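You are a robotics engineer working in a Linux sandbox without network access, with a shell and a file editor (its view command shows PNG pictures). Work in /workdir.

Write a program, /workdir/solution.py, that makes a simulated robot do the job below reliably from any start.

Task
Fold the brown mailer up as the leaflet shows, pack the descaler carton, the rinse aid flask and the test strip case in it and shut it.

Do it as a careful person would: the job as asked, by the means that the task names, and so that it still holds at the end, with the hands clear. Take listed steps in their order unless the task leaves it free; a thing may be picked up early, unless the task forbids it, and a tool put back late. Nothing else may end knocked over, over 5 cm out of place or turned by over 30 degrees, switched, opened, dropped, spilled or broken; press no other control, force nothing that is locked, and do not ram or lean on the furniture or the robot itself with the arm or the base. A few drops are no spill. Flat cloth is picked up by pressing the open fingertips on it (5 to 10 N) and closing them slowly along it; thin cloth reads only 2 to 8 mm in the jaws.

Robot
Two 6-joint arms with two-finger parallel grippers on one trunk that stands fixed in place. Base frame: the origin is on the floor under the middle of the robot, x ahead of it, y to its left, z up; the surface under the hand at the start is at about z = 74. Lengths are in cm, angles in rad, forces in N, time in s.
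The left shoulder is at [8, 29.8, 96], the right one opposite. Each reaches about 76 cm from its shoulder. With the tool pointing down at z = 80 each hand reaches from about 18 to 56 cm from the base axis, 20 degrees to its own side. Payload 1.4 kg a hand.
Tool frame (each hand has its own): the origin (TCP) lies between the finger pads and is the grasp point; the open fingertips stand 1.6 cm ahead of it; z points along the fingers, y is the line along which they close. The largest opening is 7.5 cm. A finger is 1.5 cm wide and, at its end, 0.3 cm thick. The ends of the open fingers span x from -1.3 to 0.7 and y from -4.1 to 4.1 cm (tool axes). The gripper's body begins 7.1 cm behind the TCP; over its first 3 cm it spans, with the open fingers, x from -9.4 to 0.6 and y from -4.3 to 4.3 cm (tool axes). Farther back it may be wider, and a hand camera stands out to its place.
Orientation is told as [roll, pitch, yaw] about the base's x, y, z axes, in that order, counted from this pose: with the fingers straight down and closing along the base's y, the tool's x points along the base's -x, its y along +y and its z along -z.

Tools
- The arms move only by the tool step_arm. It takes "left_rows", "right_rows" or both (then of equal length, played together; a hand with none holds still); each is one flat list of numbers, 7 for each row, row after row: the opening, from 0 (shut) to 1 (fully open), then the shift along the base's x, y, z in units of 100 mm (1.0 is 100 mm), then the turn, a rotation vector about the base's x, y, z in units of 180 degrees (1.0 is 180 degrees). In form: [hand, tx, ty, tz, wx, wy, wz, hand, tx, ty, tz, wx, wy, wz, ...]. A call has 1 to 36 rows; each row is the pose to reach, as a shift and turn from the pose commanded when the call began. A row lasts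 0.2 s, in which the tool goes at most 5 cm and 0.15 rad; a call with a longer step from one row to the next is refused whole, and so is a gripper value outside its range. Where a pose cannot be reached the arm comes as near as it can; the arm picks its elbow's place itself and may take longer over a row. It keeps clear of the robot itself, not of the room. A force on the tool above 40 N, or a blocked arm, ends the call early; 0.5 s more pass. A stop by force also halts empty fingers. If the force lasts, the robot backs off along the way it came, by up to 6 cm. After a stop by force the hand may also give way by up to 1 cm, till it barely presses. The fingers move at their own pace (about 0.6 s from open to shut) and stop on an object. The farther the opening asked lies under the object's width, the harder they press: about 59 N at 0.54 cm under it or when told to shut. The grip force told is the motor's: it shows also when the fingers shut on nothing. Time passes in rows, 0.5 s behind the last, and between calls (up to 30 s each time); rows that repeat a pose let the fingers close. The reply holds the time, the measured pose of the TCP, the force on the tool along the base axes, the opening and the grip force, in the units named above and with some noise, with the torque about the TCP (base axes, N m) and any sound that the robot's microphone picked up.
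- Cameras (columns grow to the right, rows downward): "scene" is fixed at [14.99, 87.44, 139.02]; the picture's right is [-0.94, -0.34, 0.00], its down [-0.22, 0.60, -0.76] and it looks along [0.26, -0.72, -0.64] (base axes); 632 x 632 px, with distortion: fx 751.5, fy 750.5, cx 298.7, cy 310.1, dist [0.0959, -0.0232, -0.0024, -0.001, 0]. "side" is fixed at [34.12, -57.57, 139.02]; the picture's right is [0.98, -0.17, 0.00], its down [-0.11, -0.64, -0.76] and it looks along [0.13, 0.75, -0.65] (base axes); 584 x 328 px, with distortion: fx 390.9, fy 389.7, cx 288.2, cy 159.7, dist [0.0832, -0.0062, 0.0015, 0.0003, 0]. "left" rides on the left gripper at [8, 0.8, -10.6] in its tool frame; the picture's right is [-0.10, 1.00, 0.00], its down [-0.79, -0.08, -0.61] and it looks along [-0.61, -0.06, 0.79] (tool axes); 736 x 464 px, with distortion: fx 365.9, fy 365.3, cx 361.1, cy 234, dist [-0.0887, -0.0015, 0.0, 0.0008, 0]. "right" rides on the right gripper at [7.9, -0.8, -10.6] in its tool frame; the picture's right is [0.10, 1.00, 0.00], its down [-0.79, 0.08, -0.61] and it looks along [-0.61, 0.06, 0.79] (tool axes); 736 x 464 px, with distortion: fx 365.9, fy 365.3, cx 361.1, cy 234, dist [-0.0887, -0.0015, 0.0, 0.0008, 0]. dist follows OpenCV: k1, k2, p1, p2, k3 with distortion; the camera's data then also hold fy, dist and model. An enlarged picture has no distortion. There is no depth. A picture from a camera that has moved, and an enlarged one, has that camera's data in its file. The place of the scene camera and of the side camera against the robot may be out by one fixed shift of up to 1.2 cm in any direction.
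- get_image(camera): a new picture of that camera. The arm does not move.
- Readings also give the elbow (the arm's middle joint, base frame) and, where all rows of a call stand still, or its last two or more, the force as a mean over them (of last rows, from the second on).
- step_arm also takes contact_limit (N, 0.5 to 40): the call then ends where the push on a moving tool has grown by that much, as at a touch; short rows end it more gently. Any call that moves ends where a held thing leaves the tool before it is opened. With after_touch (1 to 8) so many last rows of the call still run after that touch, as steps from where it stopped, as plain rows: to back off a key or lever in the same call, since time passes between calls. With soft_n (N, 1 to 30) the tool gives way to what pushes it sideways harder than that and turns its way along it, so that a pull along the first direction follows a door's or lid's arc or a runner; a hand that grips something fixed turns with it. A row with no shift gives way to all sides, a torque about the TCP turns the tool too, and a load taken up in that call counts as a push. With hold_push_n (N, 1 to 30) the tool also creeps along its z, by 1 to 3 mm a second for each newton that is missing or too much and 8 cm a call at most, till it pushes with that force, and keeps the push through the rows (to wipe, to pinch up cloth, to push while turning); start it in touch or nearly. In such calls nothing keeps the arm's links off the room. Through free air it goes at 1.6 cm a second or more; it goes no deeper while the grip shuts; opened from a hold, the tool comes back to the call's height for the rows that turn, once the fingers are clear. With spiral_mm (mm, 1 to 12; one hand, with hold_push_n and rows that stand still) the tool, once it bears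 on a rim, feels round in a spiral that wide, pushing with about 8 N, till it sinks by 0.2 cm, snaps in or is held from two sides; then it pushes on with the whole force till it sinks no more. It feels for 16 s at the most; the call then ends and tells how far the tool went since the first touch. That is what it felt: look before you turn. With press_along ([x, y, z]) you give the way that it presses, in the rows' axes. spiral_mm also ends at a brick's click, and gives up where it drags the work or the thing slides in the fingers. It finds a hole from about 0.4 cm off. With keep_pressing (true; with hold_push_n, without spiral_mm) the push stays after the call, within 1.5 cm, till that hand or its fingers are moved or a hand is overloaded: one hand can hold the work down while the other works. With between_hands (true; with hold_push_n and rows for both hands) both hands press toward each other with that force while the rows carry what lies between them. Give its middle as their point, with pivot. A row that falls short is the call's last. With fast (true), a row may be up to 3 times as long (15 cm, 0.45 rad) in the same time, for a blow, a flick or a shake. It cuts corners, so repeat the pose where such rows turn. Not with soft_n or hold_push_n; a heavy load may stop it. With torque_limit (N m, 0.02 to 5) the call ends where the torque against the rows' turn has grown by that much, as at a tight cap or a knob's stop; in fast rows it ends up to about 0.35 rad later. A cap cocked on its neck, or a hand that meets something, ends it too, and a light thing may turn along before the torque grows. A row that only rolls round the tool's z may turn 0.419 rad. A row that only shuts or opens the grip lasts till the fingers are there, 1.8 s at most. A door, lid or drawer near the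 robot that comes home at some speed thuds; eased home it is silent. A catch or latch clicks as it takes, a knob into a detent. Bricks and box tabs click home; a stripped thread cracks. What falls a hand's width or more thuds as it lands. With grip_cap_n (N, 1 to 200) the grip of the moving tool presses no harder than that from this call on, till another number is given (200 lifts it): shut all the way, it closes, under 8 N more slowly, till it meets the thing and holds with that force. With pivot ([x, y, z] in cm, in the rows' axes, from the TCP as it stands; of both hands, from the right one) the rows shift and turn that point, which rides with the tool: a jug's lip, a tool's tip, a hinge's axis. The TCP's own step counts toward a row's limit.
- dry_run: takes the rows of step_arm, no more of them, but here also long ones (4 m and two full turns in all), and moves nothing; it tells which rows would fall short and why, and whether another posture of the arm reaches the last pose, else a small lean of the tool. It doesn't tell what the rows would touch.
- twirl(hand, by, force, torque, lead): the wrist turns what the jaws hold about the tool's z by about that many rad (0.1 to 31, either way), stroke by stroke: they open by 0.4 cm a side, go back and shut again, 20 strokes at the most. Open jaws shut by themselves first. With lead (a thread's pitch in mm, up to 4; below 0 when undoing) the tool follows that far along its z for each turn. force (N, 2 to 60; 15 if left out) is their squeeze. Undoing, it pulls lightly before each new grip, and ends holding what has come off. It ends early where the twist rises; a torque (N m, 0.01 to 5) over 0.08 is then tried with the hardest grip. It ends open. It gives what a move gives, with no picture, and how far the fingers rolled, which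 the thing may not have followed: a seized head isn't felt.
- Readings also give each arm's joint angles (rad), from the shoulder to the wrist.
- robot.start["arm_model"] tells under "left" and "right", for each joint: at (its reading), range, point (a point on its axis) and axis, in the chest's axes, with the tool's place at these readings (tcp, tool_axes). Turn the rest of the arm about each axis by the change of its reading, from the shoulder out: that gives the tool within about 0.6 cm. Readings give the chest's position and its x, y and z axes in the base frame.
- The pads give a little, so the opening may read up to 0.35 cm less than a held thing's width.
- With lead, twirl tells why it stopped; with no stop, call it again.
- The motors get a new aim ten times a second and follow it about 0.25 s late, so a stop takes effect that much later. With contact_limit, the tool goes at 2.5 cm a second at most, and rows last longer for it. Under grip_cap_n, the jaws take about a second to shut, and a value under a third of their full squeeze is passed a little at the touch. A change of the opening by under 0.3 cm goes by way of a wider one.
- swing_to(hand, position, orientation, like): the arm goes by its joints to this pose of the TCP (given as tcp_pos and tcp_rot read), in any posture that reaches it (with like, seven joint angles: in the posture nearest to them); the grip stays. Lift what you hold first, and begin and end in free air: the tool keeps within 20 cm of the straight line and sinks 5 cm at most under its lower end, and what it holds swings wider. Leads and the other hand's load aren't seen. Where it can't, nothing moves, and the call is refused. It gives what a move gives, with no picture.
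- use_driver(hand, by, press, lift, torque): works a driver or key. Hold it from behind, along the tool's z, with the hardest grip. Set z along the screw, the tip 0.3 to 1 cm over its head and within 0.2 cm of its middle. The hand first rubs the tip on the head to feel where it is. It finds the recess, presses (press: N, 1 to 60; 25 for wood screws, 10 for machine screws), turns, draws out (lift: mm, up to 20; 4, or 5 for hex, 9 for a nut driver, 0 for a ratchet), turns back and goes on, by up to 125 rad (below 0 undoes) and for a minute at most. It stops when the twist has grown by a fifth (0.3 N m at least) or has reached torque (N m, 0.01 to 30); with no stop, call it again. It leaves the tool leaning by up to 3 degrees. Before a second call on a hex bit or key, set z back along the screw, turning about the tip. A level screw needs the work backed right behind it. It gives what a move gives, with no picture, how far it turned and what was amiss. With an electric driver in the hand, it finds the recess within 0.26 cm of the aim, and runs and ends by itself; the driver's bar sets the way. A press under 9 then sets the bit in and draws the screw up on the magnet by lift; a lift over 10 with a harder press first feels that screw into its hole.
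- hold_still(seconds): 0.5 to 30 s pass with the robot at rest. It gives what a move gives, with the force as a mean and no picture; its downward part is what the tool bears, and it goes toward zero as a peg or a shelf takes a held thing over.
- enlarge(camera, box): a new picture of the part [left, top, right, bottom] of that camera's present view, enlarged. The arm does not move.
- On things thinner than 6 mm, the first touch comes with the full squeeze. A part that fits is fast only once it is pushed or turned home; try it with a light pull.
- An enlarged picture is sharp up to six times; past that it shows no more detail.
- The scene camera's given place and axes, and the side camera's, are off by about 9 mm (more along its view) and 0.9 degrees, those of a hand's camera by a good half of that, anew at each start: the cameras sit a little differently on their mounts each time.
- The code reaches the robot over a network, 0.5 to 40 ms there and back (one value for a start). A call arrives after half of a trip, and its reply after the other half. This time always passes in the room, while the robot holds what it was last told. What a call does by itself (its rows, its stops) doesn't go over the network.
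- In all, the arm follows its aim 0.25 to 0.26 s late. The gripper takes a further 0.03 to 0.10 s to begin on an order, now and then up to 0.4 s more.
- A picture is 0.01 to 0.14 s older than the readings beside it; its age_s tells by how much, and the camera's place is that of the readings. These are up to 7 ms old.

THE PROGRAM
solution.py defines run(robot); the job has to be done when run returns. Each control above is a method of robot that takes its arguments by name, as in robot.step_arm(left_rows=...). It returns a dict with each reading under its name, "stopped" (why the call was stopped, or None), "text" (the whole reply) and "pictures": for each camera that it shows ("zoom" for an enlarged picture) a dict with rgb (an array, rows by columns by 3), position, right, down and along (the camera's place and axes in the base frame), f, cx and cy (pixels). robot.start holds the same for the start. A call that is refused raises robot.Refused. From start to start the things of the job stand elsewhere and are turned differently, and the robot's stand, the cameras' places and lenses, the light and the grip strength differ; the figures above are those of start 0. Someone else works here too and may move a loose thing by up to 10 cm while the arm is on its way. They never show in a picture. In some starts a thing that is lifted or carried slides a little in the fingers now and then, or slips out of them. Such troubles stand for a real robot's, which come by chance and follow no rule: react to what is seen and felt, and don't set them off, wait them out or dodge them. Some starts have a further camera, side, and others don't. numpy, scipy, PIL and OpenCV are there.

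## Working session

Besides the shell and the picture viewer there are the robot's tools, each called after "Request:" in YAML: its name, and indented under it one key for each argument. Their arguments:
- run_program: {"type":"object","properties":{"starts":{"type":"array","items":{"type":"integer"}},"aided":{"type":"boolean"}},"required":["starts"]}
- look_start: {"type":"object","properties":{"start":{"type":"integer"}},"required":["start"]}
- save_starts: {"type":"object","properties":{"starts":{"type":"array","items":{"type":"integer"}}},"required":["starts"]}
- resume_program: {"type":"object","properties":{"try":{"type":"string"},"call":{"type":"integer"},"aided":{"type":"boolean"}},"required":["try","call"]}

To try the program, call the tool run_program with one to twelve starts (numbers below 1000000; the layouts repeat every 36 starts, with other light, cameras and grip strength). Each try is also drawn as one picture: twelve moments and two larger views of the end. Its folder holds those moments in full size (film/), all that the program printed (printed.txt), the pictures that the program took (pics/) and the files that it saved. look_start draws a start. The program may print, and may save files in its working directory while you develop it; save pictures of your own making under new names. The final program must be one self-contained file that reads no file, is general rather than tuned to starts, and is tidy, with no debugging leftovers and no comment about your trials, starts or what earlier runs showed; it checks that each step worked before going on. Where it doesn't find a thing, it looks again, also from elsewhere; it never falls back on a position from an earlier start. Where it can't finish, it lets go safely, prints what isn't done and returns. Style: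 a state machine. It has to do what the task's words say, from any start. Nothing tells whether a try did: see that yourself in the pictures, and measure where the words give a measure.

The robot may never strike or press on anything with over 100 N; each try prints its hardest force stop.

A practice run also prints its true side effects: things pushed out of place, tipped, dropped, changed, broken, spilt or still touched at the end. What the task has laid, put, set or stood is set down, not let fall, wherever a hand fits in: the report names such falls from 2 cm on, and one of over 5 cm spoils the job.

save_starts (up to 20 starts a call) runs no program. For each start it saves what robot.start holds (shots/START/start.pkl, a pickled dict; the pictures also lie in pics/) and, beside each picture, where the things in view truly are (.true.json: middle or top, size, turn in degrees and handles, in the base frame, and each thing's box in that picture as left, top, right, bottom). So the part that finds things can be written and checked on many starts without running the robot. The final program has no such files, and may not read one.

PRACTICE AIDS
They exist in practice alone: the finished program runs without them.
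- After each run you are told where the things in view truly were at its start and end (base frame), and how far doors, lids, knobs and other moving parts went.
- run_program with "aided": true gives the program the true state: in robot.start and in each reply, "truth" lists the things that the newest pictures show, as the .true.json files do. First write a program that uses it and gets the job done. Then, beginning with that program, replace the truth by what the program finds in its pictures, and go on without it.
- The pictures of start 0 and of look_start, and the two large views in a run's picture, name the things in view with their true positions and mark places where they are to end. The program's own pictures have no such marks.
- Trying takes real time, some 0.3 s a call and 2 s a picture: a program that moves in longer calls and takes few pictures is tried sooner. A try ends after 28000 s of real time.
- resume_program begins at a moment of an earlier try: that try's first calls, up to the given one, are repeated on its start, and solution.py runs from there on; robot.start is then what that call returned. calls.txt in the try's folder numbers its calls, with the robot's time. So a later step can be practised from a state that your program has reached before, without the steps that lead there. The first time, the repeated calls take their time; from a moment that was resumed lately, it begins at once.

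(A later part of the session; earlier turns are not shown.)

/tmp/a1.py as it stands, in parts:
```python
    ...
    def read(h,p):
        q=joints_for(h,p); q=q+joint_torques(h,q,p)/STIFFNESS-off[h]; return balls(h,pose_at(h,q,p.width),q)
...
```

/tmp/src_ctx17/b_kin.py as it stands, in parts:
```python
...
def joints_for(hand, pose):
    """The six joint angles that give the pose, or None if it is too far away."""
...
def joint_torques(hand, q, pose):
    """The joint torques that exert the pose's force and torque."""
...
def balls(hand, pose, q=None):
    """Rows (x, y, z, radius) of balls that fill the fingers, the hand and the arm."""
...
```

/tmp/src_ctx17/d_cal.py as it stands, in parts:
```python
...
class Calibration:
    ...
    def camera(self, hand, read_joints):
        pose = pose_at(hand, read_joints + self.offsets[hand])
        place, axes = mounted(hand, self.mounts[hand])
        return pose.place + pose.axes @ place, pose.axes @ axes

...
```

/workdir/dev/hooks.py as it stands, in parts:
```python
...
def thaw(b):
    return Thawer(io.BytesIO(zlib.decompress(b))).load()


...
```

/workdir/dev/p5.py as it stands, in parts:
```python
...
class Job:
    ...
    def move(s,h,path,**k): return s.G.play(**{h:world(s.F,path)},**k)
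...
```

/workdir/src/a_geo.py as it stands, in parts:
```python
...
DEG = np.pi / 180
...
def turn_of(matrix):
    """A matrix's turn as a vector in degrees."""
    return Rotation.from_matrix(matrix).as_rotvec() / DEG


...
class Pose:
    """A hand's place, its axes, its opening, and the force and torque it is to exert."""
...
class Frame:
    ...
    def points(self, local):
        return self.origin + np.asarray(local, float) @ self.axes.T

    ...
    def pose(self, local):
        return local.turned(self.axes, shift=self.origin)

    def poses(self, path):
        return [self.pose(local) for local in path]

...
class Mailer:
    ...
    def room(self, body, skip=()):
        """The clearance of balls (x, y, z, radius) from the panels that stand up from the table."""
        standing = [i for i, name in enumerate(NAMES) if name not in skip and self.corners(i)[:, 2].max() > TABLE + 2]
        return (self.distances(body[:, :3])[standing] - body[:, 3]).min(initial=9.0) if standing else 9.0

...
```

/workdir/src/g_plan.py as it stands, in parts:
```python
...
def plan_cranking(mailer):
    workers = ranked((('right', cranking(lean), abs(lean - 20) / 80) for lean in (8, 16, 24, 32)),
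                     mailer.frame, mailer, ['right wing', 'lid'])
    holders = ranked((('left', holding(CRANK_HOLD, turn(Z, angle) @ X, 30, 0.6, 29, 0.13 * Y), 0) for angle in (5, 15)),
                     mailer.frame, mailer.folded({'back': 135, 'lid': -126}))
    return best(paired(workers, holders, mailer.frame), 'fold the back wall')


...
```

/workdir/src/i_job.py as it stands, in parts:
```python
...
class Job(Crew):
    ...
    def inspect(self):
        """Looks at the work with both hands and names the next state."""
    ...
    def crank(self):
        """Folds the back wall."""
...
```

```bash
cd /workdir; cat src/c_eye.py
```

```text
# -------------------------------------------------------------------- vision

# Colours as log(R/B) and log(R/G), relative to neutral grey.
CARD_COLOUR = vec(0.43, 0.17)
FINGER_PARTS = (
    np.array([(0.7, 0, 1.6), (-0.5, 0, 1.6), (0.7, 0.3, 1.6), (-1.7, 0, 0.2), (0.7, 0.7, -1.2), (-2.7, 0, -1.2)]),
    np.array([(0.7, 0, -1.2), (0.7, 0.7, -1.2), (-2.7, 0, -1.2), (-4.5, 0, -3.6), (0.7, 2.2, -4.5),
              (0.7, 2.6, -5.9), (0.7, 0, -6.8), (-6.5, 0, -5.25)]))
CARRIAGE = np.array([(x, y, z) for x in (0.8, -4) for y in (-6.3, 6.3) for z in (-5.8, -8)])


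def nominal_mount(hand):
    """The place and the axes (right, down, along) of a hand's camera in the tool frame."""
    aside = turn(Z, -5.6 * SIGN[hand])
    return aside @ vec(8, 0, -10.61), aside @ np.array([(0, 1, 0), (-0.7907, 0, -0.6122), (-0.6122, 0, 0.7907)]).T


def lookup(image, pixels):
    """The image's values at pixels given as rows by columns by 2; zero outside it."""
    pixels = np.nan_to_num(pixels, nan=-99).astype(np.float32)
    return cv2.remap(image, pixels[..., 0], pixels[..., 1], cv2.INTER_LINEAR)


def neutral_colour(chroma):
    """The colour cast: the chroma that is common by itself and with the card's colour added."""
    counts = np.histogram2d(*chroma[::4, ::4].reshape(-1, 2).T, bins=(120, 70), range=((-0.4, 0.8), (-0.3, 0.4)))[0]
    counts = np.sqrt(cv2.GaussianBlur(counts, (0, 0), 1.5))
    paired = counts[:77, :53] + counts[43:, 17:]
    return (np.array(np.unravel_index(paired.argmax(), paired.shape)) + 0.5) / 100 - (0.4, 0.3)


class View:
    """A picture without distortion or colour cast, and the pose of its camera."""

    def __init__(self, picture):
        rows, columns = picture['rgb'].shape[:2]
        self.place = np.asarray(picture['position'], float)
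        self.axes = np.array([picture['right'], picture['down'], picture['along']], float).T
        self.f, self.centre = picture['f'], vec(picture['cx'] + 24, picture['cy'] + 24)
        lens = np.array([(self.f, 0, picture['cx']), (0, picture.get('fy', self.f), picture['cy']), (0, 0, 1)])
        plain = np.array([(self.f, 0, self.centre[0]), (0, self.f, self.centre[1]), (0, 0, 1)])
        maps = cv2.initUndistortRectifyMap(lens, np.asarray(picture.get('dist', np.zeros(5)), float), None, plain,
                                           (columns + 48, rows + 48), cv2.CV_32FC1)
        self.inside = (maps[0] > 1) & (maps[0] < columns - 2) & (maps[1] > 1) & (maps[1] < rows - 2)
        rgb = cv2.remap(picture['rgb'].astype(np.float32), *maps, cv2.INTER_LINEAR, borderMode=cv2.BORDER_REPLICATE)
        logs = np.log(cv2.GaussianBlur(rgb, (0, 0), 0.7) + 12)
        self.light = logs.mean(2)
        chroma = logs[..., :1] - logs[..., :0:-1]
        self.chroma = chroma - neutral_colour(chroma).astype(np.float32)
        warmth = self.chroma @ (CARD_COLOUR / (CARD_COLOUR @ CARD_COLOUR)).astype(np.float32)
        tint = np.abs(self.chroma[..., 1] - 0.39 * self.chroma[..., 0])
        self.card = np.clip(warmth / 0.9, 0, 1) * np.clip(3 - tint / 0.05, 0, 1) * np.clip(6 - 3 * warmth, 0, 1)
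        self.clear = self.inside.astype(np.float32)

    def pixels(self, points):
        local = (points - self.place) @ self.axes
        depth = np.where(local[..., 2:] > 1, local[..., 2:], np.nan)
        return self.centre + self.f * local[..., :2] / depth

    def pixel_rates(self, points, normals):
        """How far a pixel moves along its normal for each cm that its point moves along x, y and z."""
        local = (points - self.place) @ self.axes
        rates = np.c_[normals, -(normals * local[:, :2]).sum(1) / local[:, 2]] * self.f / local[:, 2:]
        return rates @ self.axes.T

    def on_level(self, pixels, height):
        rays = np.c_[(pixels - self.centre) / self.f, np.ones(len(pixels))] @ self.axes.T
        return self.place + rays * (height - self.place[2]) / rays[:, 2:]

    def paint(self, canvas, corners, value=1, shrink=1):
        """Fills the picture of a convex body's corners, cut off close before the camera."""
        local = (corners - self.place) @ self.axes
        near = local[:, 2] < 2
        if near.all():
            return
        if near.any():
            cuts = [a + (b - a) * (2 - a[2]) / (b[2] - a[2]) for a in local[near] for b in local[~near]]
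            local = np.vstack([local[~near], cuts])
        pixels = (self.centre + self.f * local[:, :2] / local[:, 2:] + 0.5) / shrink - 0.5
        cv2.fillConvexPoly(canvas, cv2.convexHull((pixels * 8).astype(np.int32)), value, shift=3)

    def mask_robot(self, own, poses, joints, slack):
        """Marks where the hands and arms may hide the table; `own` is the hand that bears the camera."""
        hidden = np.zeros(self.card.shape, np.uint8)
        for hand, pose in poses.items():
            parts = [(part + (0, pose.width / 2, 0)) * (1, k, 1) for part in FINGER_PARTS for k in (1, -1)]
            for part in parts + [CARRIAGE]:
                self.paint(hidden, pose.place + part @ pose.axes.T)
            if hand != own:
                for ball in balls(hand, pose, joints[hand])[FINGERS:]:
                    self.paint(hidden, ball[:3] + (ball[3] + 0.8) * BALL_CORNERS)
        hidden = cv2.dilate(hidden, cv2.getStructuringElement(cv2.MORPH_ELLIPSE, (2 * slack + 1,) * 2))
        self.clear = (self.inside & (hidden == 0)).astype(np.float32)

    def evidence(self):
        """From +1 where the picture shows card to -1 where it surely shows none."""
        signed = 2 * self.card - 1
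        return np.where(self.clear > 0, signed, np.maximum(signed, 0) * self.inside)


BALL_CORNERS = np.array([corner / norm(corner) for corner in np.array(list(product((-1, 0, 1), repeat=3))) if corner.any()])
CELL = 0.7
GRID = np.stack([*np.meshgrid(np.arange(0, 95, CELL), np.arange(-70, 70, CELL)), np.full((200, 136), TABLE)], -1)


def find_blank(views):
    """The flat blank's frame, and the share of its outline that the views bear out."""
    evidence = sum(lookup(view.evidence(), view.pixels(GRID)) for view in views)
    evidence = np.clip(evidence, -1, 1)
    best = (-np.inf, None)
    for yaw in range(-180, 180, 4):
        shape = np.zeros((101, 101), np.uint8)
        for outline in OUTLINES:
            corners = outline @ turn(Z, yaw)[:2, :2].T / CELL + 50
            cv2.fillConvexPoly(shape, (corners * 8).astype(np.int32), 1, shift=3)
        rim = cv2.dilate(shape, np.ones((9, 9))) - shape
        score = cv2.filter2D(evidence, -1, (shape - 0.7 * rim).astype(np.float32), borderType=cv2.BORDER_CONSTANT)
        score /= shape.sum() + 0.7 * rim.sum()
        cell = np.unravel_index(score.argmax(), score.shape)
        if score[cell] > best[0]:
            best = (score[cell], Frame(*GRID[cell][:2], yaw))
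    return best[1], best[0]


def edge_samples(spacing=0.5):
    """Points on the panels' cut edges, creases and slots: panel, place, outward direction, and 1 for a crease."""
    rows = []

    def add(i, outline, kind_of):
        for a, b in zip(outline, np.roll(outline, -1, axis=0)):
            count = max(1, int(norm(b - a) / spacing))
            outward = (b - a)[::-1] * (1, -1) / norm(b - a)
            for part in (np.arange(count) + 0.5) / count:
                point = a + (b - a) * part
                if kind_of(point, outward) is not None:
                    rows.append((i, *point, *outward, kind_of(point, outward)))

    for i, name in enumerate(NAMES):
        def kind_of(point, outward):
            beyond = BORDERS[..., :2] @ (point + 0.05 * outward) + BORDERS[..., 2]
            touching = np.flatnonzero(beyond.max(1) < 0)
            notch = name == 'front' and abs(point[0]) < 1.2 and outward[1] < 0
            tab = name.endswith('inner') and abs(point[0]) > 24 and 1.5 < abs(point[1]) < 4.1
            if notch or tab or any(PARENT[j] == i for j in touching):
                return None
            return int(PARENT[i] in touching)
        add(i, OUTLINES[i], kind_of)
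    for sx, sy in product((1, -1), repeat=2):
        add(0, np.array(flipped([(9.1, 1.7), (9.1, 3.95), (9.55, 3.95), (9.55, 1.7)], sx, sy)), lambda *_: 0)
    rows = np.array(rows)
    return rows[:, 0].astype(int), rows[:, 1:3], rows[:, 3:5], rows[:, 5] > 0


EDGE_PANEL, EDGE_PLACE, EDGE_OUTWARD, EDGE_IS_CREASE = edge_samples()


def silhouette(view, mailer, shrink):
    canvas = np.zeros((view.card.shape[0] // shrink, view.card.shape[1] // shrink), np.uint8)
    for i in range(len(NAMES)):
        view.paint(canvas, mailer.corners(i), shrink=shrink)
    return canvas


class Edges:
    """The mailer's edges that a view should show: their points, pixels and outward normals."""

    def __init__(self, view, mailer):
        chosen = np.flatnonzero(~EDGE_IS_CREASE | (np.abs(mailer.angles[EDGE_PANEL]) > 28))
        panel, axes = EDGE_PANEL[chosen], mailer.axes[EDGE_PANEL[chosen]]
        points = mailer.origins[panel] + np.einsum('nij,nj->ni', axes[..., :2], EDGE_PLACE[chosen])
        outward = np.einsum('nij,nj->ni', axes[..., :2], EDGE_OUTWARD[chosen])
        sight = points - view.place
        sight /= np.linalg.norm(sight, axis=1)[:, None]
        across = np.cross(np.cross(outward, axes[..., 2]), sight)
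        breadth = np.linalg.norm(across, axis=1)
        across *= (np.sign((across * outward).sum(1) + 1e-9) / (breadth + 1e-9))[:, None]
        crease = EDGE_IS_CREASE[chosen]
        points = points + across * (CARD / 2 * np.abs((across * axes[..., 2]).sum(1)))[:, None]
        pixels = view.pixels(points)
        seen = (breadth > 0.3) & (lookup(view.clear, pixels[None])[0] > 0.99)
        seen[seen] = ~mailer.hides(view.place, points[seen] - 0.35 * sight[seen])
        self.panel, self.points, self.pixels, self.crease = panel[seen], points[seen], pixels[seen], crease[seen]
        normals = across[seen] @ view.axes[:, :2]
        self.normals = normals / np.linalg.norm(normals, axis=1)[:, None]
        self.length = np.minimum(0.5 * breadth[seen] * view.f / np.linalg.norm(self.points - view.place, axis=1), 10)
        self.free = np.zeros(len(self.panel), bool)
        if seen.any():
            beside = lookup(silhouette(view, mailer, 1), (self.pixels + 4 * self.normals)[None])[0]
            self.free = (beside == 0) | (self.panel == 0) & (np.abs(EDGE_PLACE[chosen][seen, 0]) < 9.6)

    def strength(self, view, reach):
        """How much the picture looks like each edge at the offsets -reach .. reach along its normal."""
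        line = self.pixels[:, None] + self.normals[:, None] * np.arange(-reach - 2, reach + 3)[None, :, None]
        card, light, clear = (lookup(image, line) for image in (view.card, view.light, view.clear))
        fall = (card[:, :-4] + card[:, 1:-3] - card[:, 3:-1] - card[:, 4:]) / 2
        step = np.abs(light[:, 1:-3] - light[:, 3:-1]) / 0.3 * np.minimum(card[:, :-4], card[:, 4:])
        within = np.maximum(np.minimum(step, 0.5 + 0.1 * step), fall)
        return np.where(self.free[:, None], fall, within) * (np.minimum(clear[:, :-4], clear[:, 4:]) > 0.99)


def peaks(strength, reach):
    """The offset and the height of the best peak in each row, nearer ones preferred."""
    offsets = np.arange(-reach, reach + 1)
    best = np.clip((strength * np.exp(-0.7 * (offsets / reach) ** 2)).argmax(1), 1, 2 * reach - 1)
    before, top, after = (strength[np.arange(len(best)), best + shift] for shift in (-1, 0, 1))
    return offsets[best] + np.clip((before - after) / np.minimum(before - 2 * top + after, -1e-6) / 2, -1, 1), top


def robust_step(rates, offsets, weights, width, prior, current):
    """The change of the unknowns that best explains the offsets, and its information matrix."""
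    step = np.zeros(rates.shape[1])
    for scale in np.linspace(1.0, 0.45, 5) * width:
        trust = weights / (1 + ((offsets - rates @ step) / scale) ** 2) ** 2
        information = rates.T @ (rates * trust[:, None])
        step = np.linalg.solve(information + np.diag(prior), rates.T @ (trust * offsets) - prior * current)
    return step, information


def climb(score, start, steps, rounds):
    """Walks uphill along each unknown in turn, with ever smaller steps."""
    best, top = np.array(start, float), score(start)
    for size in 0.5 ** np.arange(rounds):
        for _ in range(6):
            before = top
            for i, sign in product(np.flatnonzero(steps), (1, -1)):
                trial = best.copy()
                trial[i] += sign * size * steps[i]
                value = score(trial)
                if value > top:
                    best, top = trial, value
            if top == before:
                break
    return best, top


class Fit:
    """The mailer's pose and creases as some views show them.

    The unknowns are changes to a guess: the mailer's x, y and yaw, the angle of each
    crease, and for each camera a shift and a turn about its fingertips.  The spreads
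    tell how far each of them may be out.
    """

    CREASES, CAMERAS = 3, 3 + len(NAMES)

    def __init__(self, views, guess, pose_spread, crease_spread, camera_spread):
        self.views, self.guess = views, guess
        self.spread = np.maximum(np.r_[pose_spread, crease_spread, np.tile(camera_spread, len(views))], 1e-3)
        self.cameras = [(view.place, view.axes, view.place + 14 * view.axes[:, 2]) for view in views]
        self.evidence = [cv2.resize(view.evidence(), (view.card.shape[1] // 4, view.card.shape[0] // 4),
                                    interpolation=cv2.INTER_AREA) for view in views]
        self.change = np.zeros(len(self.spread))
        self.information = np.zeros((len(self.spread),) * 2)

    def mailer(self, change=None):
        """The mailer with these changes; the views' cameras are moved to go with it."""
        change = self.change if change is None else change
        for view, (place, axes, pivot), own in zip(self.views, self.cameras, change[self.CAMERAS:].reshape(-1, 6)):
            swing = turn(own[3:])
            view.place, view.axes = pivot + swing @ (place - pivot) + own[:3], swing @ axes
        frame = Frame(*(self.guess.frame.origin[:2] + change[:2]), self.guess.frame.yaw + change[2])
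        return Mailer(frame, self.guess.angles + change[self.CREASES:self.CAMERAS])

    def area_score(self, change):
        mailer = self.mailer(change)
        covered = sum((evidence * silhouette(view, mailer, 4)).sum() for view, evidence in zip(self.views, self.evidence))
        return float(covered) - 2 * np.log1p((change / self.spread) ** 2).sum()

    def full_score(self, change):
        score, mailer = self.area_score(change), self.mailer(change)
        for view in self.views:
            edges = Edges(view, mailer)
            if len(edges.panel):
                score += (np.minimum(edges.strength(view, 3).max(1), 0.5) - 0.22) @ edges.length
        return score

    def align(self, unknowns, steps, rounds=4):
        sizes = np.zeros(len(self.change))
        sizes[unknowns] = steps
        self.change, score = climb(self.area_score, self.change, sizes, rounds)
        return score

    def scan(self, name, angles):
        """Tries these angles of one crease, and takes the best if it is clearly better than the present one."""
        trials = np.tile(self.change, (len(angles), 1))
        trials[:, self.CREASES + INDEX[name]] = angles - self.guess[name]
        scores = [self.full_score(trial) for trial in trials]
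        if max(scores) > self.full_score(self.change) + 60:
            self.change = trials[np.argmax(scores)]

    def rates(self, number, mailer, edges):
        """How far each edge moves in one view, in pixels, with each unknown."""
        per_cm = self.views[number].pixel_rates(edges.points, edges.normals)
        moment = np.cross(edges.points, per_cm)

        def about(point):
            return (moment - np.cross(point, per_cm)) * DEG

        rates = np.zeros((len(per_cm), len(self.change)))
        rates[:, :3] = np.c_[per_cm[:, :2], about(mailer.frame.origin) @ Z]
        for i in range(1, len(NAMES)):
            _, pivot, axis, _ = PANELS[NAMES[i]]
            turning = about(mailer.origins[i] + mailer.axes[i] @ pivot) @ (mailer.axes[i] @ axis)
            rates[:, self.CREASES + i] = turning * LINEAGE[edges.panel, i]
        first = self.CAMERAS + 6 * number
        rates[:, first:first + 6] = -np.c_[per_cm, about(self.cameras[number][2])]
        return rates

    def refine(self, reaches=(12, 9, 6, 4, 3, 3)):
        """Moves the model's edges onto the nearest edges in the pictures."""
        for reach in reaches:
            mailer, found = self.mailer(), []
            for number, view in enumerate(self.views):
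                edges = Edges(view, mailer)
                if len(edges.panel):
                    found.append((self.rates(number, mailer, edges), *peaks(edges.strength(view, reach), reach), edges.free))
            if found:
                rates, offsets, heights, free = (np.concatenate(part) for part in zip(*found))
                weights = np.clip(heights / 0.15 - 1, 0, 1) * np.where(free, 0.12, 0.04)
                step, self.information = robust_step(rates, offsets, weights, reach * 0.7, self.spread ** -2, self.change)
                self.change = self.change + step

    def share(self):
        """The share of the mailer's outline that the pictures bear out."""
        mailer, met = self.mailer(), []
        for view in self.views:
            edges = Edges(view, mailer)
            if edges.free.any():
                slack = np.maximum(0.22 * view.f / np.linalg.norm(edges.points - view.place, axis=1), 2)
                near = np.abs(np.arange(-7, 8)) <= slack[:, None]
                met += list((edges.strength(view, 7) * near).max(1)[edges.free] > 0.17)
        return sum(met) / max(len(met), 25)


# In the order of packing: the size of each item's coloured body, its colour, and its white
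# label as half its length and where it begins and ends across the top.
ITEMS = {
    'test strip case': (vec(7.6, 4.4, 1.6), vec(-0.63, -0.64), (3.8, -2.2, -0.6)),
    'descaler carton': (vec(8.5, 5.0, 1.8), vec(1.1, 0.49), (4.25, -2.5, -0.65)),
    'rinse aid flask': (vec(7.2, 4.5, 1.9), vec(-0.82, -0.33), (2.85, 0.1, 2.0)),
}
BLOCK = np.array(list(product((-0.5, 0.5), (-0.5, 0.5), (0, 1))))


def item_corners(name, frame):
    return frame.points(BLOCK * ITEMS[name][0])


def item_colour(view, name):
    """From 0 to 1, how well each pixel has the item's colour."""
    colour = ITEMS[name][1].astype(np.float32)
    depth = view.chroma @ colour / (colour @ colour)
    astray = np.abs(view.chroma @ (colour[::-1] * (1, -1)).astype(np.float32)) / (colour @ colour)
    least = 0.6 if colour[0] > 0 else 0.35
    return np.clip((depth - least) / 0.15, 0, 1) * np.clip(2 - astray / (0.03 + 0.07 * np.abs(depth)), 0, 1) * view.inside


def patches_of(view, colour):
    """Rough places of the patches of a colour that have about the size of an item."""
    patches = cv2.morphologyEx((colour > 0.5).astype(np.uint8), cv2.MORPH_CLOSE, np.ones((5, 5)))
    _, _, sizes, middles = cv2.connectedComponentsWithStats(patches)
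    places = view.on_level(middles[1:], TABLE + 1.4)
    areas = sizes[1:, 4] * (np.linalg.norm(places - view.place, axis=1) / view.f) ** 2
    return [place for area, place in zip(areas, places) if 4 < area < 70 and 12 < place[0] < 85
            and abs(place[1]) < 60 and (place - view.place) @ view.axes[:, 2] > 0]


def fit_item(view, name, colour, near):
    """The item's frame near a rough place, how well it fits the picture, and the share of it in plain view."""
    size, _, (half, start, end) = ITEMS[name]
    label = np.array([(x, y, size[2]) for x in (-half, half) for y in (start, end)])
    scale = view.f / norm(near - view.place)
    left, top = np.clip(np.nan_to_num(view.pixels(near)) - 9 * scale, 0, np.array(view.card.shape[::-1]) - 9).astype(int)
    window = np.s_[top:top + int(18 * scale), left:left + int(18 * scale)]
    lettering = cv2.getStructuringElement(cv2.MORPH_ELLIPSE, (2 * int(0.35 * scale) + 1,) * 2)
    colour = cv2.morphologyEx(colour[window].astype(np.float32), cv2.MORPH_CLOSE, lettering)
    evidence = colour - (1 - colour) * view.clear[window]

    def coloured(values):
        frame, canvas = Frame(*values), np.zeros(view.card.shape, np.uint8)
        view.paint(canvas, item_corners(name, frame))
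        view.paint(canvas, frame.points(label), 0)
        return canvas[window]

    def score(values):
        canvas = coloured(values)
        return cv2.mean(evidence, canvas)[0] * cv2.countNonZero(canvas)

    starts = [(*Frame(*near[:2], yaw).points(0.3 * (start + end) * Y)[:2], yaw) for yaw in range(0, 360, 15)]
    starts.sort(key=score)
    values, _ = max((climb(score, first, (0.8, 0.8, 10), 4) for first in starts[-3:]), key=lambda result: result[1])
    frame, canvas = Frame(*values), coloured(values)
    agreement = (colour * canvas).sum() / max(np.maximum(colour, canvas * view.clear[window]).sum(), 1)
    spots = frame.points(np.array(list(product(np.linspace(-0.6, 0.6, 5), (-0.6, 0, 0.6), (1,)))) * size)
    return frame, agreement, lookup(view.clear, view.pixels(spots)[None]).mean()


def bare_table(view, points):
    """For each point, 1 where the view shows the grey table, -1 where it shows something else, else 0."""
    pixels = view.pixels(points)[None]
    grey = np.abs(lookup(view.chroma, pixels)[0, :, 0]) < 0.08
    return np.where(lookup(view.clear, pixels)[0] > 0.99, 2 * grey - 1, 0)


def on_table(view, place):
    ring = Frame(*place[:2], 0).points([(7 * cos(angle), 7 * sin(angle), 0) for angle in range(0, 360, 10)])
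    around = bare_table(view, ring)
    return (around > 0).sum() > 0.6 * (around < 0).sum()


def find_item(view, name):
    """The frame of the patch that looks most like the item, and from 0 to 1 how well it was seen."""
    colour = item_colour(view, name)
    fits = [fit_item(view, name, colour, place) for place in patches_of(view, colour) if on_table(view, place)]
    return max(((frame, agreement * shown) for frame, agreement, shown in fits if agreement > 0.5),
               key=lambda each: each[1], default=(None, 0.0))


def follow_item(view, name, known):
    """The frame of an item that is expected near a known frame and may be partly out of the picture; or None."""
    frame, agreement, shown = fit_item(view, name, item_colour(view, name), known.origin)
    if agreement < 0.55 or shown < 0.19:
        return None
    return Frame(*frame.origin[:2], known.yaw + wrap(2 * (frame.yaw - known.yaw)) / 2)


def shows_inside(view, name, frame):
    """Whether the item's colour is seen through the opening of a box with this frame."""
    opening, middle = np.zeros(view.card.shape, np.uint8), frame.points(3 * Z)
    view.paint(opening, frame.points([(x, y, WALL) for x in (-9, 9) for y in (-5, 5)]))
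    return (item_colour(view, name) * opening).sum() * (norm(middle - view.place) / view.f) ** 2 > 4
```

```bash
cd /workdir; grep -H -B1 "   crank:[0-9]* r" runs/07[2-5]*/log.txt | grep "crank:24[2]\|crank:2[0-9][0-9] r.*B1[2-9]\|\*\*" | sed 's/  */ /g; s/runs\///; s/\/log.txt//' | cut -c1-150; grep -h "\*\* stopped" runs/07[0-5]*/log.txt | sed 's/.*\*\*//' | cut -c1-100 | sed 's/row [0-9]*//' | sort | uniq -c
```

```text
073_start1: 174 t 262 crank:208 r e[-0.1 0.7 -0.1] F[-1. 4. 11.] w0.21 | B142 L-132 lbe-13 rbe-13 mailer[32.6, -1.1, 74.1] y-89 t0
073_start7: 229 t 349 crank:208 r e[-0.4 0.8 0.4] F[ 1. 5. 11.] w0.25 | B144 L-134 lbe-19 rbe-19 mailer[36.9, 0.1, 74.1] y-92 t0
074_start0: 336 t 478 crank:224 r e[-0.3 0.7 -0.1] F[-1. 4. 12.] w0.24 | B145 L-135 lbe-20 rbe-20 mailer[33.5, 0.3, 74.1] y-92 t0
074_start1: 201 t 282 crank:224 r e[-0.2 0.9 0.2] F[-1. 5. 11.] w0.21 | B143 L-133 lbe-16 rbe-16 mailer[32.5, -1.2, 74.1] y-89 t0
074_start2: 366 t 500 crank:224 r e[-0.3 1.2 -0.1] F[-0. 3. 12.] w0.23 | B145 L-129 lbe-20 rbe-20 mailer[36.2, -0.9, 74.1] y-94 t0
074_start4: 256 t 347 crank:224 r e[-0.2 1.1 0.3] F[-0. 3. 14.] w0.23 | B145 L-136 lbe-22 rbe-22 mailer[37.5, -0.5, 74.1] y-93 t0
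074_start8: 253 t 361 crank:224 r e[-0.2 0.5 -0.1] F[-1. 5. 11.] w0.21 | B144 L-133 lbe-18 rbe-18 mailer[32.4, -0.5, 74.1] y-91 t0
075_start10: 214 t 357 crank:242 r e[-0.1 0.5 0.1] F[-1. 5. 11.] w0.22 | B143 L-133 lbe-16 rbe-16 mailer[31.2, -2.2, 74.1] y-92 t0
075_start13: 214 t 346 crank:242 r e[-0.6 -5.1 -2.5] F[ 3. 13. 12.] w0.23 | B54 L-11 mailer[32.2, 0.0, 74.1] y-96 t0
075_start13: 238 t 397 crank:242 r e[-0.4 -0.1 0.9] F[-0. 8. 3.] w0.21 | B138 L-125 lbe-6 rbe-6
075_start14- 263 t 409 ** stopped in row 18 (right hand): the force on the tool passed its limit at 40 N (the readings are from after the stop)
075_start14: 265 t 410 crank:242 r e[-0.1 -0.1 -0.1] F[-1. -1. 5.] w0.22 | B134 L-138 rw97 mailer[39.1, 1.4, 74.1] y-88 t0
075_start14: 286 t 448 crank:242 r e[-3.1 1. 2.6] F[-1. 10. 0.] w0.45 | B132 L-140 K1 rw97 mailer[35.6, -0.1, 74.1] y-106 t0
075_start14: 344 t 552 crank:242 r e[-2.4 0.5 2.5] F[-2. 11. -1.] w0.37 | B132 L-140 K1 mailer[37.5, -0.1, 74.1] y-103 t0
075_start14: 399 t 654 crank:242 r e[-2.3 0.4 2.4] F[-1. 12. -0.] w0.34 | B131 L-140 K1 rw98 mailer[37.7, 0.3, 74.1] y-102 t0
075_start14: 458 t 759 crank:242 r e[-2.2 0.4 2.4] F[-1. 11. 0.] w0.32 | B132 L-140 K1 rw97 mailer[37.6, 0.7, 74.1] y-102 t0
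075_start3: 248 t 393 crank:242 r e[0. 0.8 0.1] F[ 0. 4. 12.] w0.24 | B144 L-134 lbe-18 rbe-18 mailer[32.5, -0.2, 74.1] y-92 t0
075_start5: 386 t 579 crank:242 r e[-0.4 1.2 0.3] F[-0. 3. 14.] w0.23 | B145 L-135 lbe-20 rbe-20 mailer[38.3, -0.1, 74.1] y-92 t0
075_start6: 360 t 593 crank:242 r e[-0.2 0.7 0.2] F[0. 5. 9.] w0.21 | B142 L-131 lbe-14 rbe-14 mailer[31.8, -0.1, 74.1] y-92 t0 case[63.3, -6.8, 74.8]
      2  stopped (left hand): the held thing left the tool
      5  stopped in  (left hand): the force on the tool passed its limit at 40 N (the readings are from
      9  stopped in  (left hand): the held thing left the tool
      1  stopped in  (right hand): the force on the tool passed its limit at 40 N (the readings are fr
      7  stopped in  (right hand): the force on the tool passed its limit at 40 N (the readings are fro
      1  stopped in  (right hand): the force on the tool passed its limit at 41 N (the readings are fro
```

```bash
cd /workdir; dev/lg 075_start13 200 245; ls runs/075_start14/ | head -20; ls runs/075_start14/pics | wc -l;  grep -n "" runs/075_start14/calls.txt | sed -n 260,268p | cut -c1-200
```

```text
201 t 324 look begin>approach:237 (32.5 1.2 -91) lw102 rw101 cpu 0.1
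201 t 324 off (0.15 -0.14 1.5) rw11 BAD
202 t 326 begin>descend:237 l e[0.1 0.1 0.2] F[0 1 2] w0.58
206 t 331 crank>hold:237 l e[0.9 1 0.8] F[-1 -3 28] w0.58
208 t 335 look begin>approach:238 (32.7 1.0 -90) lw102 rw100 cpu 0.1
208 t 335 off (0.34 0.04 1.6) rw10 BAD
209 t 337 begin>descend:238 r e[0 0 -0.3] F[0 -3 0] w4.50
213 t 341 crank>shut_on:239 r e[0.1 -0.1 -0.2] F[0 1 -0] w0.23 | rw95
214 t 346 crank:242 r e[-0.6 -5.1 -2.5] F[3 13 12] w0.23 | B54 L-11 mailer[32.2, 0.0, 74.1] y-96 t0
215 t 357 wait 10
216 t 359 crank:244 r e[-0.6 -1.4 0.5] F[3 0 -3] w0.23 | B46 L-20
217 t 361 crank>let_go:245 r e[-0.1 -0.4 0.4] F[1 0 -2] w3.74 | B20 L-11
218 t 365 crank>let_go:246 l e[-0.5 -0.4 -0.4] F[-2 0 -2] w0.58 | mailer[32.3, 0.0, 75.4] y-96 t13
218 t 365 STATE inspect
222 t 371 look inspect:56 (32.5 1.1 -94) B5 L-8 lw102 rw98 cpu 1.0
222 t 371 off (-0.10 0.18 2.4) B-15 L3 rw2 BAD
222 t 371 STATE crank
224 t 374 look begin>approach:237 FAILED (32.5 1.1 -94) B5 L-8 lw102 rw98 cpu 0.2
224 t 374 off (-0.10 0.18 2.4) B-15 L3 rw2 BAD
225 t 374 look begin>approach:237 (32.3 1.1 -94) B5 L-8 lw102 rw97 cpu 0.2
225 t 374 off (-0.04 -0.03 2.3) B-15 L3 BAD
226 t 377 begin>descend:237 l e[0.1 0.2 -0.1] F[0 0 1] w0.52 | mailer[32.2, 0.0, 74.6] y-96 t5
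229 t 381 crank>hold:237 l e[0.8 0.9 0.7] F[-1 -3 31] w0.52 | mailer[32.2, 0.0, 74.1] y-96 t0
231 t 385 look begin>approach:238 FAILED (32.3 1.1 -94) B5 L-8 lw102 rw97 cpu 0.2
231 t 385 off (-0.05 0.07 2.3) B-14 L3 BAD
232 t 387 begin>descend:238 r e[-0.2 0.3 0.1] F[0 -1 2] w4.48 | B12
237 t 392 crank>shut_on:239 r e[-0.3 0 0.1] F[-3 3 -0] w0.21
238 t 397 crank:242 r e[-0.4 -0.1 0.9] F[0 8 3] w0.21 | B138 L-125 lbe-6 rbe-6
239 t 408 wait 10 | lbe-8 rbe-8 mailer[32.0, -0.1, 74.1] y-97 t0
240 t 410 crank:244 r e[-0.5 0.6 1.5] F[4 -2 -7] w0.21 | B92 L-88 lbe-1 rbe-1
241 t 411 ** stopped in row 2 (left hand): the force on the tool passed its limit at 40 N (the readings are from after the stop)
243 t 412 crank>let_go:245 r e[0 0 -0] F[0 0 0] w3.73 | B73 L-81
243 t 412 SETBACK
243 t 412 STATE recover
244 t 416 recover>back_off:38 l e[-0.3 -0.3 -0.2] F[0 0 -1] w2.50
244 t 416 STATE inspect
calls.txt
cp_0000_survey.pkl
cp_0033_inspect.pkl
cp_0035_shift_test_strip_case.pkl
cp_0051_inspect.pkl
cp_0054_shift_rinse_aid_flask.pkl
cp_0068_inspect.pkl
cp_0071_pry_right_wing.pkl
cp_0079_inspect.pkl
cp_0082_fold_right_wing.pkl
cp_0115_inspect.pkl
cp_0119_carry.pkl
cp_0133_inspect.pkl
cp_0137_pry_front.pkl
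cp_0149_inspect.pkl
cp_0153_fold_front.pkl
cp_0181_inspect.pkl
cp_0185_carry.pkl
cp_0200_inspect.pkl
cp_0203_pry_left_wing.pkl
208
260:260 402.6 s step_arm
261:261 403.5 s step_arm
262:262 404.8 s step_arm
263:263 408.8 s step_arm
264:264 409.6 s swing_to
265:265 410.3 s swing_to
266:266 413.0 s step_arm
267:267 416.4 s step_arm
268:268 420.1 s step_arm
```

```bash
cd /workdir; cat dev/ld.py | head -30; cat > /tmp/cal1.py <<'E'
import sys,glob,pickle,zlib,io
sys.argv=sys.argv[:1]+sys.argv[1:]
import subprocess
code='\n\n\n'.join(open(f).read() for f in sorted(glob.glob('/workdir/src/*.py')))+open('/workdir/dev/hooks.py').read()
exec(code)
for run in sys.argv[1:]:
    f=sorted(glob.glob('/workdir/runs/%s/cp_*inspect.pkl'%run))[0]
    d=thaw(open(f,'rb').read()); c=d['data']['calibration']; m=d['data']['mailer']
    print(run,m.frame.origin,m.frame.yaw,'true',d['truth']['brown mailer']['centre'],d['truth']['brown mailer']['yaw'])
    for hand,j,pivot,axes,w in c.sightings:
        place,seen=c.camera(hand,j)
        e=np.r_[place+14*seen[:,2]-m.frame.points(pivot),turn_of(seen@(m.frame.axes@axes).T)]
        print(hand[0],np.round(j/DEG),e,'chi %.0f'%((w@e)@(w@e)), np.round(np.sqrt(np.diag(np.linalg.inv(w.T@w))),2))
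E
sim/run /tmp/cal1.py 075_start14 075_start3
```

```text
"""loads the src files into one namespace"""
import glob,os,sys,pickle,json,time
import numpy as np
np.set_printoptions(precision=2,suppress=True,linewidth=170)
def src(*extra,upto='z'):
    N={'__name__':'solution'}
    for f in sorted(glob.glob('/workdir/src/*.py')):
        if os.path.basename(f)[0]<=upto: exec(compile(open(f).read(),f,'exec'),N)
    for f in extra: exec(compile(open('/workdir/dev/%s.py'%f).read(),f,'exec'),N)
    return N
def start(n): return pickle.load(open('/workdir/shots/%d/start.pkl'%n,'rb'))
075_start14 [ 53.49 -10.4   74.  ] 53.40316112718597 true [54.8, -8.6, 74.1] 56.0
l [ -17.    9.  106.   71.   53. -100.] [-0.2  -0.18 -0.08 -0.13 -0.1  -0.02] chi 3 [0.21 0.19 0.22 0.31 0.33 0.38]
l [ 33.  37.  65.  78.  86. -73.] [ 0.11  0.1   0.08  0.05 -0.04  0.16] chi 3 [0.14 0.13 0.13 0.37 0.33 0.29]
l [ 19.  10. 102.  58.  73. -58.] [-0.02 -0.06 -0.06 -0.31 -0.03  0.01] chi 2 [0.14 0.13 0.16 0.32 0.32 0.31]
l [ 37. -26. 120.  62.  90.   1.] [ 0.03 -0.15 -0.13  0.27  0.02 -0.11] chi 2 [0.18 0.21 0.25 0.35 0.34 0.36]
l [37. 21. 89. 64. 91.  6.] [ 0.03  0.05  0.01 -0.03  0.28 -0.02] chi 1 [0.13 0.16 0.15 0.38 0.33 0.33]
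l [ 71.   6.  93.  76. 113.  76.] [ 0.35 -0.1   0.03 -0.12  0.16  0.01] chi 9 [0.14 0.23 0.21 0.34 0.34 0.35]
r [ -28.    8.  109.   73.   52. -105.] [-0.05  0.04  0.36 -0.8   0.11 -0.07] chi 8 [0.15 0.13 0.17 0.31 0.31 0.28]
r [ 24.  30.  74.  74.  86. -75.] [ 0.15 -0.11  0.1  -0.13  0.79 -0.08] chi 6 [0.14 0.12 0.15 0.37 0.36 0.28]
r [ 30. -31. 123.  65.  91.   1.] [ 0.06  0.33  0.15 -0.7  -0.32 -0.17] chi 8 [0.15 0.2  0.19 0.36 0.34 0.32]
r [29. 16. 95. 60. 91.  5.] [-0.07  0.09 -0.04 -0.13 -0.28  0.01] chi 1 [0.12 0.14 0.12 0.36 0.34 0.28]
r [36. 29. 76. 74. 97. 82.] [-0.26 -0.   -0.21 -0.08 -0.01  0.07] chi 8 [0.12 0.16 0.14 0.35 0.36 0.3 ]
r [ 70.   3. 112.  64. 121.  86.] [-0.1   0.04  0.07  0.38 -0.08  0.1 ] chi 4 [0.1  0.17 0.15 0.31 0.32 0.33]
075_start3 [36.25  4.96 74.  ] -17.553549815584432 true [36.5, 4.5, 74.1] -19.0
l [-10.  -1. 115.  63.  60. -84.] [ 0.06 -0.01 -0.21 -0.05  0.21 -0.24] chi 3 [0.18 0.13 0.16 0.33 0.32 0.34]
l [ 28.  26.  82.  72.  86. -74.] [-0.15  0.32 -0.32 -0.82  0.32 -0.13] chi 14 [0.17 0.13 0.12 0.38 0.38 0.29]
l [ 33. -35. 124.  67.  91.   1.] [ 0.19  0.1   0.1  -0.22  0.1  -0.1 ] chi 2 [0.15 0.17 0.14 0.34 0.35 0.3 ]
l [ 33.  12. 100.  60.  91.   5.] [ 0.21  0.15  0.11 -0.15  0.18  0.06] chi 3 [0.19 0.18 0.1  0.38 0.43 0.33]
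l [ 56.   2. 111.  58. 110.  65.] [ 0.07 -0.08  0.2  -0.21  0.19  0.18] chi 5 [0.11 0.14 0.12 0.33 0.33 0.29]
l [40. 25. 82. 72. 97. 83.] [-0.11 -0.13 -0.03  0.25  0.27  0.03] chi 4 [0.18 0.16 0.11 0.37 0.43 0.3 ]
r [  -7.    7.  109.   73.   53. -105.] [-0.31  0.26 -0.21 -0.19 -0.04 -0.14] chi 9 [0.23 0.15 0.2  0.32 0.31 0.37]
r [ 46.  31.  74.  75.  87. -72.] [-0.16 -0.21 -0.1   0.38 -0.13 -0.07] chi 5 [0.15 0.13 0.15 0.42 0.36 0.31]
r [ 30.   6. 107.  58.  73. -59.] [-0.    0.03 -0.07  0.41 -0.33 -0.29] chi 4 [0.17 0.1  0.14 0.32 0.34 0.32]
r [ 51. -31. 123.  64.  91.   1.] [ 0.36  0.08 -0.23  0.2   0.15  0.25] chi 7 [0.21 0.18 0.26 0.34 0.4  0.35]
r [50. 16. 95. 62. 91.  8.] [ 0.29 -0.18 -0.04  0.47  0.33  0.1 ] chi 6 [0.15 0.12 0.14 0.34 0.39 0.31]
r [58. 29. 76. 74. 98. 86.] [ 0.08 -0.1   0.39  0.3   1.27  0.46] chi 18 [0.13 0.16 0.15 0.36 0.39 0.3 ]
```

```bash
cd /workdir; ls runs/075_start14/film; cat > /tmp/c2.py <<'E'
import sys,glob
exec('\n\n\n'.join(open(f).read() for f in sorted(glob.glob('/workdir/src/*.py')))+open('/workdir/dev/hooks.py').read())
for run in sys.argv[1:]:
    f=sorted(glob.glob('/workdir/runs/%s/cp_*crank.pkl'%run))[0]
    d=thaw(open(f,'rb').read()); c=d['data']['calibration']; m=d['data']['mailer']
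    w,h=plan_cranking(m)
    hp=m.frame.pose(h.move['press'][-1]); hb=balls('left',hp)
    print(run,'score',w.score,h.score,'holder axes z',m.frame.axes.T@hp.axes[:,2],'worker z',w.move['shut'][0].axes[:,2])
    for p in m.frame.poses(w.move['fold'][-4:]):
        q=joints_for('right',p); b=balls('right',p)
        D=cdist(b[:,:3],hb[:,:3])-b[:,None,3]-hb[None,:,3]; i,j=np.unravel_index(D.argmin(),D.shape)
        J=np.array([joint_torques('right',q,Pose(p.place,p.axes,0,e[:3],e[3:])) for e in np.eye(6)]).T
        print(np.round(q/DEG),'gap %.1f'%D.min(),i,j,'room %.1f'%m.room(b,['right wing','lid','back','tuck','left wing']),'amp',np.round(np.abs(np.linalg.inv(J)[:3]).max(),1))
E
sim/run /tmp/c2.py 075_start14 075_start5 075_start3
```

```text
00_0s.png
01_32s.png
02_61s.png
03_98s.png
04_145s.png
05_183s.png
06_258s.png
07_334s.png
08_472s.png
09_667s.png
10_741s.png
11_835s.png
075_start14 score 0.85 0.7862950967975917 holder axes z [ 0.48  0.13 -0.87] worker z [ 0.07  0.53 -0.84]
[ 35.  30. 101.  21. 112.  27.] gap 6.1 12 15 room 5.8 amp 4.2
[ 37.  27. 109.  14. 115.  28.] gap 5.2 12 14 room 4.9 amp 3.8
[ 39.  25. 115.   7. 118.  29.] gap 4.6 12 14 room 4.4 amp 3.7
[ 41.  25. 119.   3. 119.  29.] gap 4.0 12 13 room 4.2 amp 3.7
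075_start5 score 0.82109910946946 0.8570796211606839 holder axes z [ 0.48  0.13 -0.87] worker z [ 0.08  0.41 -0.91]
[ 32.  34.  92.  33. 108.  28.] gap 6.6 12 15 room 7.7 amp 4.7
[ 34.  30. 101.  26. 110.  29.] gap 5.8 12 14 room 6.5 amp 4.2
[ 36.  27. 108.  19. 113.  30.] gap 4.9 12 14 room 5.5 amp 3.9
[ 37.  26. 113.  15. 114.  31.] gap 4.5 12 14 room 4.9 amp 3.7
075_start3 score 0.95 0.7766062626541772 holder axes z [ 0.5   0.04 -0.87] worker z [ 0.08  0.28 -0.96]
[ 36.  30.  97.  40. 105.  33.] gap 6.9 12 15 room 9.0 amp 4.3
[ 38.  26. 105.  34. 107.  35.] gap 5.7 12 15 room 8.0 amp 3.8
[ 40.  23. 112.  28. 109.  36.] gap 5.1 12 15 room 7.1 amp 3.7
[ 42.  22. 116.  24. 111.  37.] gap 4.7 12 15 room 6.4 amp 3.8
```

```bash
cd /workdir; for s in 3 13 10; do n=$(ls runs/075_start$s | grep raise_lid | head -1 | cut -c4-7); n=$((10#$n)); echo "== $s"; dev/lg 075_start$s $((n-1)) $((n+40)) "off (" | sed 's/lfe.*rw/rw/; s/ ro8.*cpu.*//' | awk '/STATE inspect/{exit}1'; done
```

```text
== 3
491 t 866 look inspect:56 (38.0 5.0 -11) F86 B89 L-71 K63 rw96
491 t 866 STATE raise_lid
493 t 869 look begin>approach:434 (38.5 5.3 -10) F85 B88 L-69 K63 rw96 ro90 rt75 ri95 cpu 0.1
494 t 871 begin>descend:434 r e[-0.1 0 -0.2] F[-3 -3 1] w3.02
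498 t 875 hold>shut_on:434 r e[0 0 0.1] F[-1 0 -1] w0.85 | mailer[38.6, 4.7, 74.2] y-11 t0
499 t 876 raise_lid>hold:434 r e[0 0.2 0.3] F[1 1 2] w0.85
501 t 880 look begin_at_lid>approach:435 (38.3 5.1 -9) F85 B88 L-69 K63 rw96 ro90 rt75 ri95 cpu 0.1
502 t 882 begin_at_lid>descend:435 l e[0.2 0.1 0.1] F[3 2 -1] w5.36
505 t 886 pinch_corner>follow:435 l e[0.1 -0.1 -0.1] F[1 3 0] w5.72 | L-58 K77
506 t 888 pinch_corner>follow:435 l e[0.2 0 0.1] F[2 3 0] w6.24 | L-45 K93
507 t 889 pinch_corner>follow:435 l e[0.1 0 0.4] F[3 2 0] w6.57 | L-35 K108
508 t 891 pinch_corner>follow:435 l e[0 -0.1 0.1] F[2 2 2] w5.99 | L-27 K115
509 t 892 raise_lid>pinch_corner:435 l e[0 -0.1 0.1] F[1 0 1] w5.80
510 t 895 raise_lid>let_go:437 r e[-0.1 0 0.7] F[3 2 -1] w2.97 | L-26
512 t 899 raise_lid>follow:439 l e[0 0.3 0 ] F[1 1 1] w5.52 | L-10 case[38.9, 4.9, 75.1] y169 t0 flask[38.1, 5.5, 78.7] y168 t0
513 t 900 raise_lid>follow:439 l e[0.1 0.1 -0.2] F[-2 1 1] w5.47 | L4
514 t 902 raise_lid>follow:439 l e[0.1 0.2 0 ] F[-3 0 2] w5.14 | L22
515 t 904 raise_lid>follow:439 l e[0.1 0 0 ] F[-2 2 1] w5.03 | L37
516 t 906 raise_lid>follow:439 l e[0.2 0.1 0 ] F[-4 3 2] w4.86 | L53
517 t 906 ** stopped in row 3 (left hand): the held thing left the tool
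520 t 911 raise_lid>let_go:440 l e[0 0.3 -0.1] F[-1 1 -2] w7.45 | L11 K68 mailer[38.9, 7.2, 74.1] y-10 t0 case[39.2, 7.4, 75.1] y170 t0 carton[39.0, 7.7, 76.8] y169 t0 fl
== 13
537 t 965 look inspect:56 (38.8 5.6 -9) F86 B89 L-72 K65 rw91 ro90 rt77 ri97 cpu 0.5
537 t 965 STATE raise_lid
539 t 968 look begin>approach:434 (38.9 5.8 -9) F85 B88 L-70 K64 rw91
540 t 970 begin>descend:434 r e[0 0 -0.1] F[-3 -2 1] w3.07
541 t 972 hold>shut_on:434 r e[-0.1 0 -0.2] F[-3 -3 1] w0.88
542 t 972 raise_lid>hold:434 r e[-0.1 0.1 0 ] F[-1 -3 8] w0.88
544 t 977 look begin_at_lid>approach:435 (38.4 6.0 -7) F85 B88 L-71 K63 rw91
545 t 978 begin_at_lid>descend:435 l e[0.2 0.1 0.3] F[2 3 -1] w5.41
548 t 982 pinch_corner>follow:435 l e[0.1 -0.1 -0.1] F[2 2 -1] w5.83 | L-60 K74
549 t 984 pinch_corner>follow:435 l e[0.1 0 0.1] F[2 3 0] w6.20 | L-46 K90
550 t 986 pinch_corner>follow:435 l e[0.1 -0.1 0.4] F[3 2 1] w6.90 | L-35 K104
551 t 987 pinch_corner>follow:435 l e[0.1 -0.3 0.6] F[2 2 1] w6.27 | B90 L-39 K115
552 t 989 raise_lid>pinch_corner:435 l e[0.1 -0.3 0.6] F[0 2 -1] w6.27
553 t 991 raise_lid>let_go:437 r e[0 -0.1 0.6] F[3 2 -0] w2.99
555 t 995 raise_lid>follow:439 l e[0.3 0.4 0.3] F[-1 0 -1] w6.27 | L-26 mailer[38.6, 3.4, 74.1] y-12 t0 case[38.8, 3.7, 75.1] y168 t0 carton[38.6, 3.9, 76.8] y167 t0 flas
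556 t 996 raise_lid>follow:439 l e[0.3 0.3 -0.2] F[-4 0 -0] w6.26 | L-12
557 t 997 raise_lid>follow:439 l e[0.3 0.3 -0.2] F[-3 1 3] w6.25 | L3
558 t 998 raise_lid>follow:439 l e[0.4 0.3 -0.3] F[-5 1 4] w6.25 | L18
559 t1000 raise_lid>follow:439 l e[0 -0.2 -0.4] F[-4 2 2] w6.24 | L32 mailer[39.2, 3.5, 74.1] y-10 t0 case[39.4, 3.8, 75.1] y169 t0 carton[39.1, 4.0, 76.8] y169 t0 flask[
560 t1003 raise_lid>let_go:440 l e[-0.2 0.3 -0.4] F[-1 0 -2] w7.47 | L-7 K67 flask[38.4, 4.5, 78.7] y170 t0
== 10
518 t 940 look inspect:56 (37.4 5.5 -10) F87 B89 L-72 K64 rw97 ro90 rt79 ri99 cpu 0.4
518 t 940 STATE raise_lid
520 t 943 look begin>approach:434 (37.8 5.7 -10) F86 B88 L-70 K64 rw97
521 t 945 begin>descend:434 r e[-0.1 0.1 0.1] F[-3 -2 1] w2.98
522 t 946 hold>shut_on:434 r e[-0.1 0 0.1] F[-4 -4 0] w0.88
523 t 947 raise_lid>hold:434 r e[-0.1 0.1 0.1] F[-1 -3 6] w0.88
525 t 952 look begin_at_lid>approach:435 (37.5 5.8 -10) F86 B88 L-70 K64 rw97 ro90 rt79 ri99 cpu 0.1
526 t 953 begin_at_lid>descend:435 l e[0.1 0.1 0.1] F[2 3 -2] w5.42
531 t 958 pinch_corner>follow:435 l e[0.2 -0.1 0 ] F[1 3 -1] w5.81 | L-57 K73
532 t 960 pinch_corner>follow:435 l e[0.1 -0.1 0.1] F[2 3 0] w6.33 | L-44 K89
533 t 961 pinch_corner>follow:435 l e[0 0 0.2] F[3 3 0] w6.43 | L-33 K104
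534 t 963 pinch_corner>follow:435 l e[-0.1 -0.1 0.3] F[2 3 2] w6.07 | L-23 K115
535 t 964 raise_lid>pinch_corner:435 l e[0 -0.3 0.5] F[0 0 -0] w4.31 | L-25 K128
536 t 967 raise_lid>let_go:437 r e[-0.1 -0.1 0.3] F[3 1 -1] w2.99
538 t 971 raise_lid>follow:439 l e[0.5 0.3 0.3] F[0 1 0] w4.29 | L-14 mailer[36.6, 3.5, 74.1] y-12 t0 case[36.4, 3.7, 75.1] y167 t0 carton[36.8, 3.7, 76.8] y-14 t0 flask[
539 t 972 raise_lid>follow:439 l e[0.4 0.3 -0.1] F[-2 1 2] w4.29 | L1
540 t 973 raise_lid>follow:439 l e[0.3 0.2 0.2] F[-2 0 2] w4.29 | L19 K132
541 t 974 raise_lid>follow:439 l e[0.3 0.2 0.2] F[-3 0 2] w4.29 | L34 K134
542 t 976 raise_lid>follow:439 l e[0 -0.2 0 ] F[-3 3 1] w4.30 | L49 mailer[37.0, 3.9, 74.1] y-11 t0 case[36.7, 4.2, 75.1] y168 t0 carton[37.2, 4.2, 76.8] y-13 t0 flask[35
543 t 979 raise_lid>let_go:440 l e[-0.2 0.2 -0.1] F[-1 0 -2] w7.47 | L8 K80 case[36.8, 4.4, 75.1] y169 t0
```

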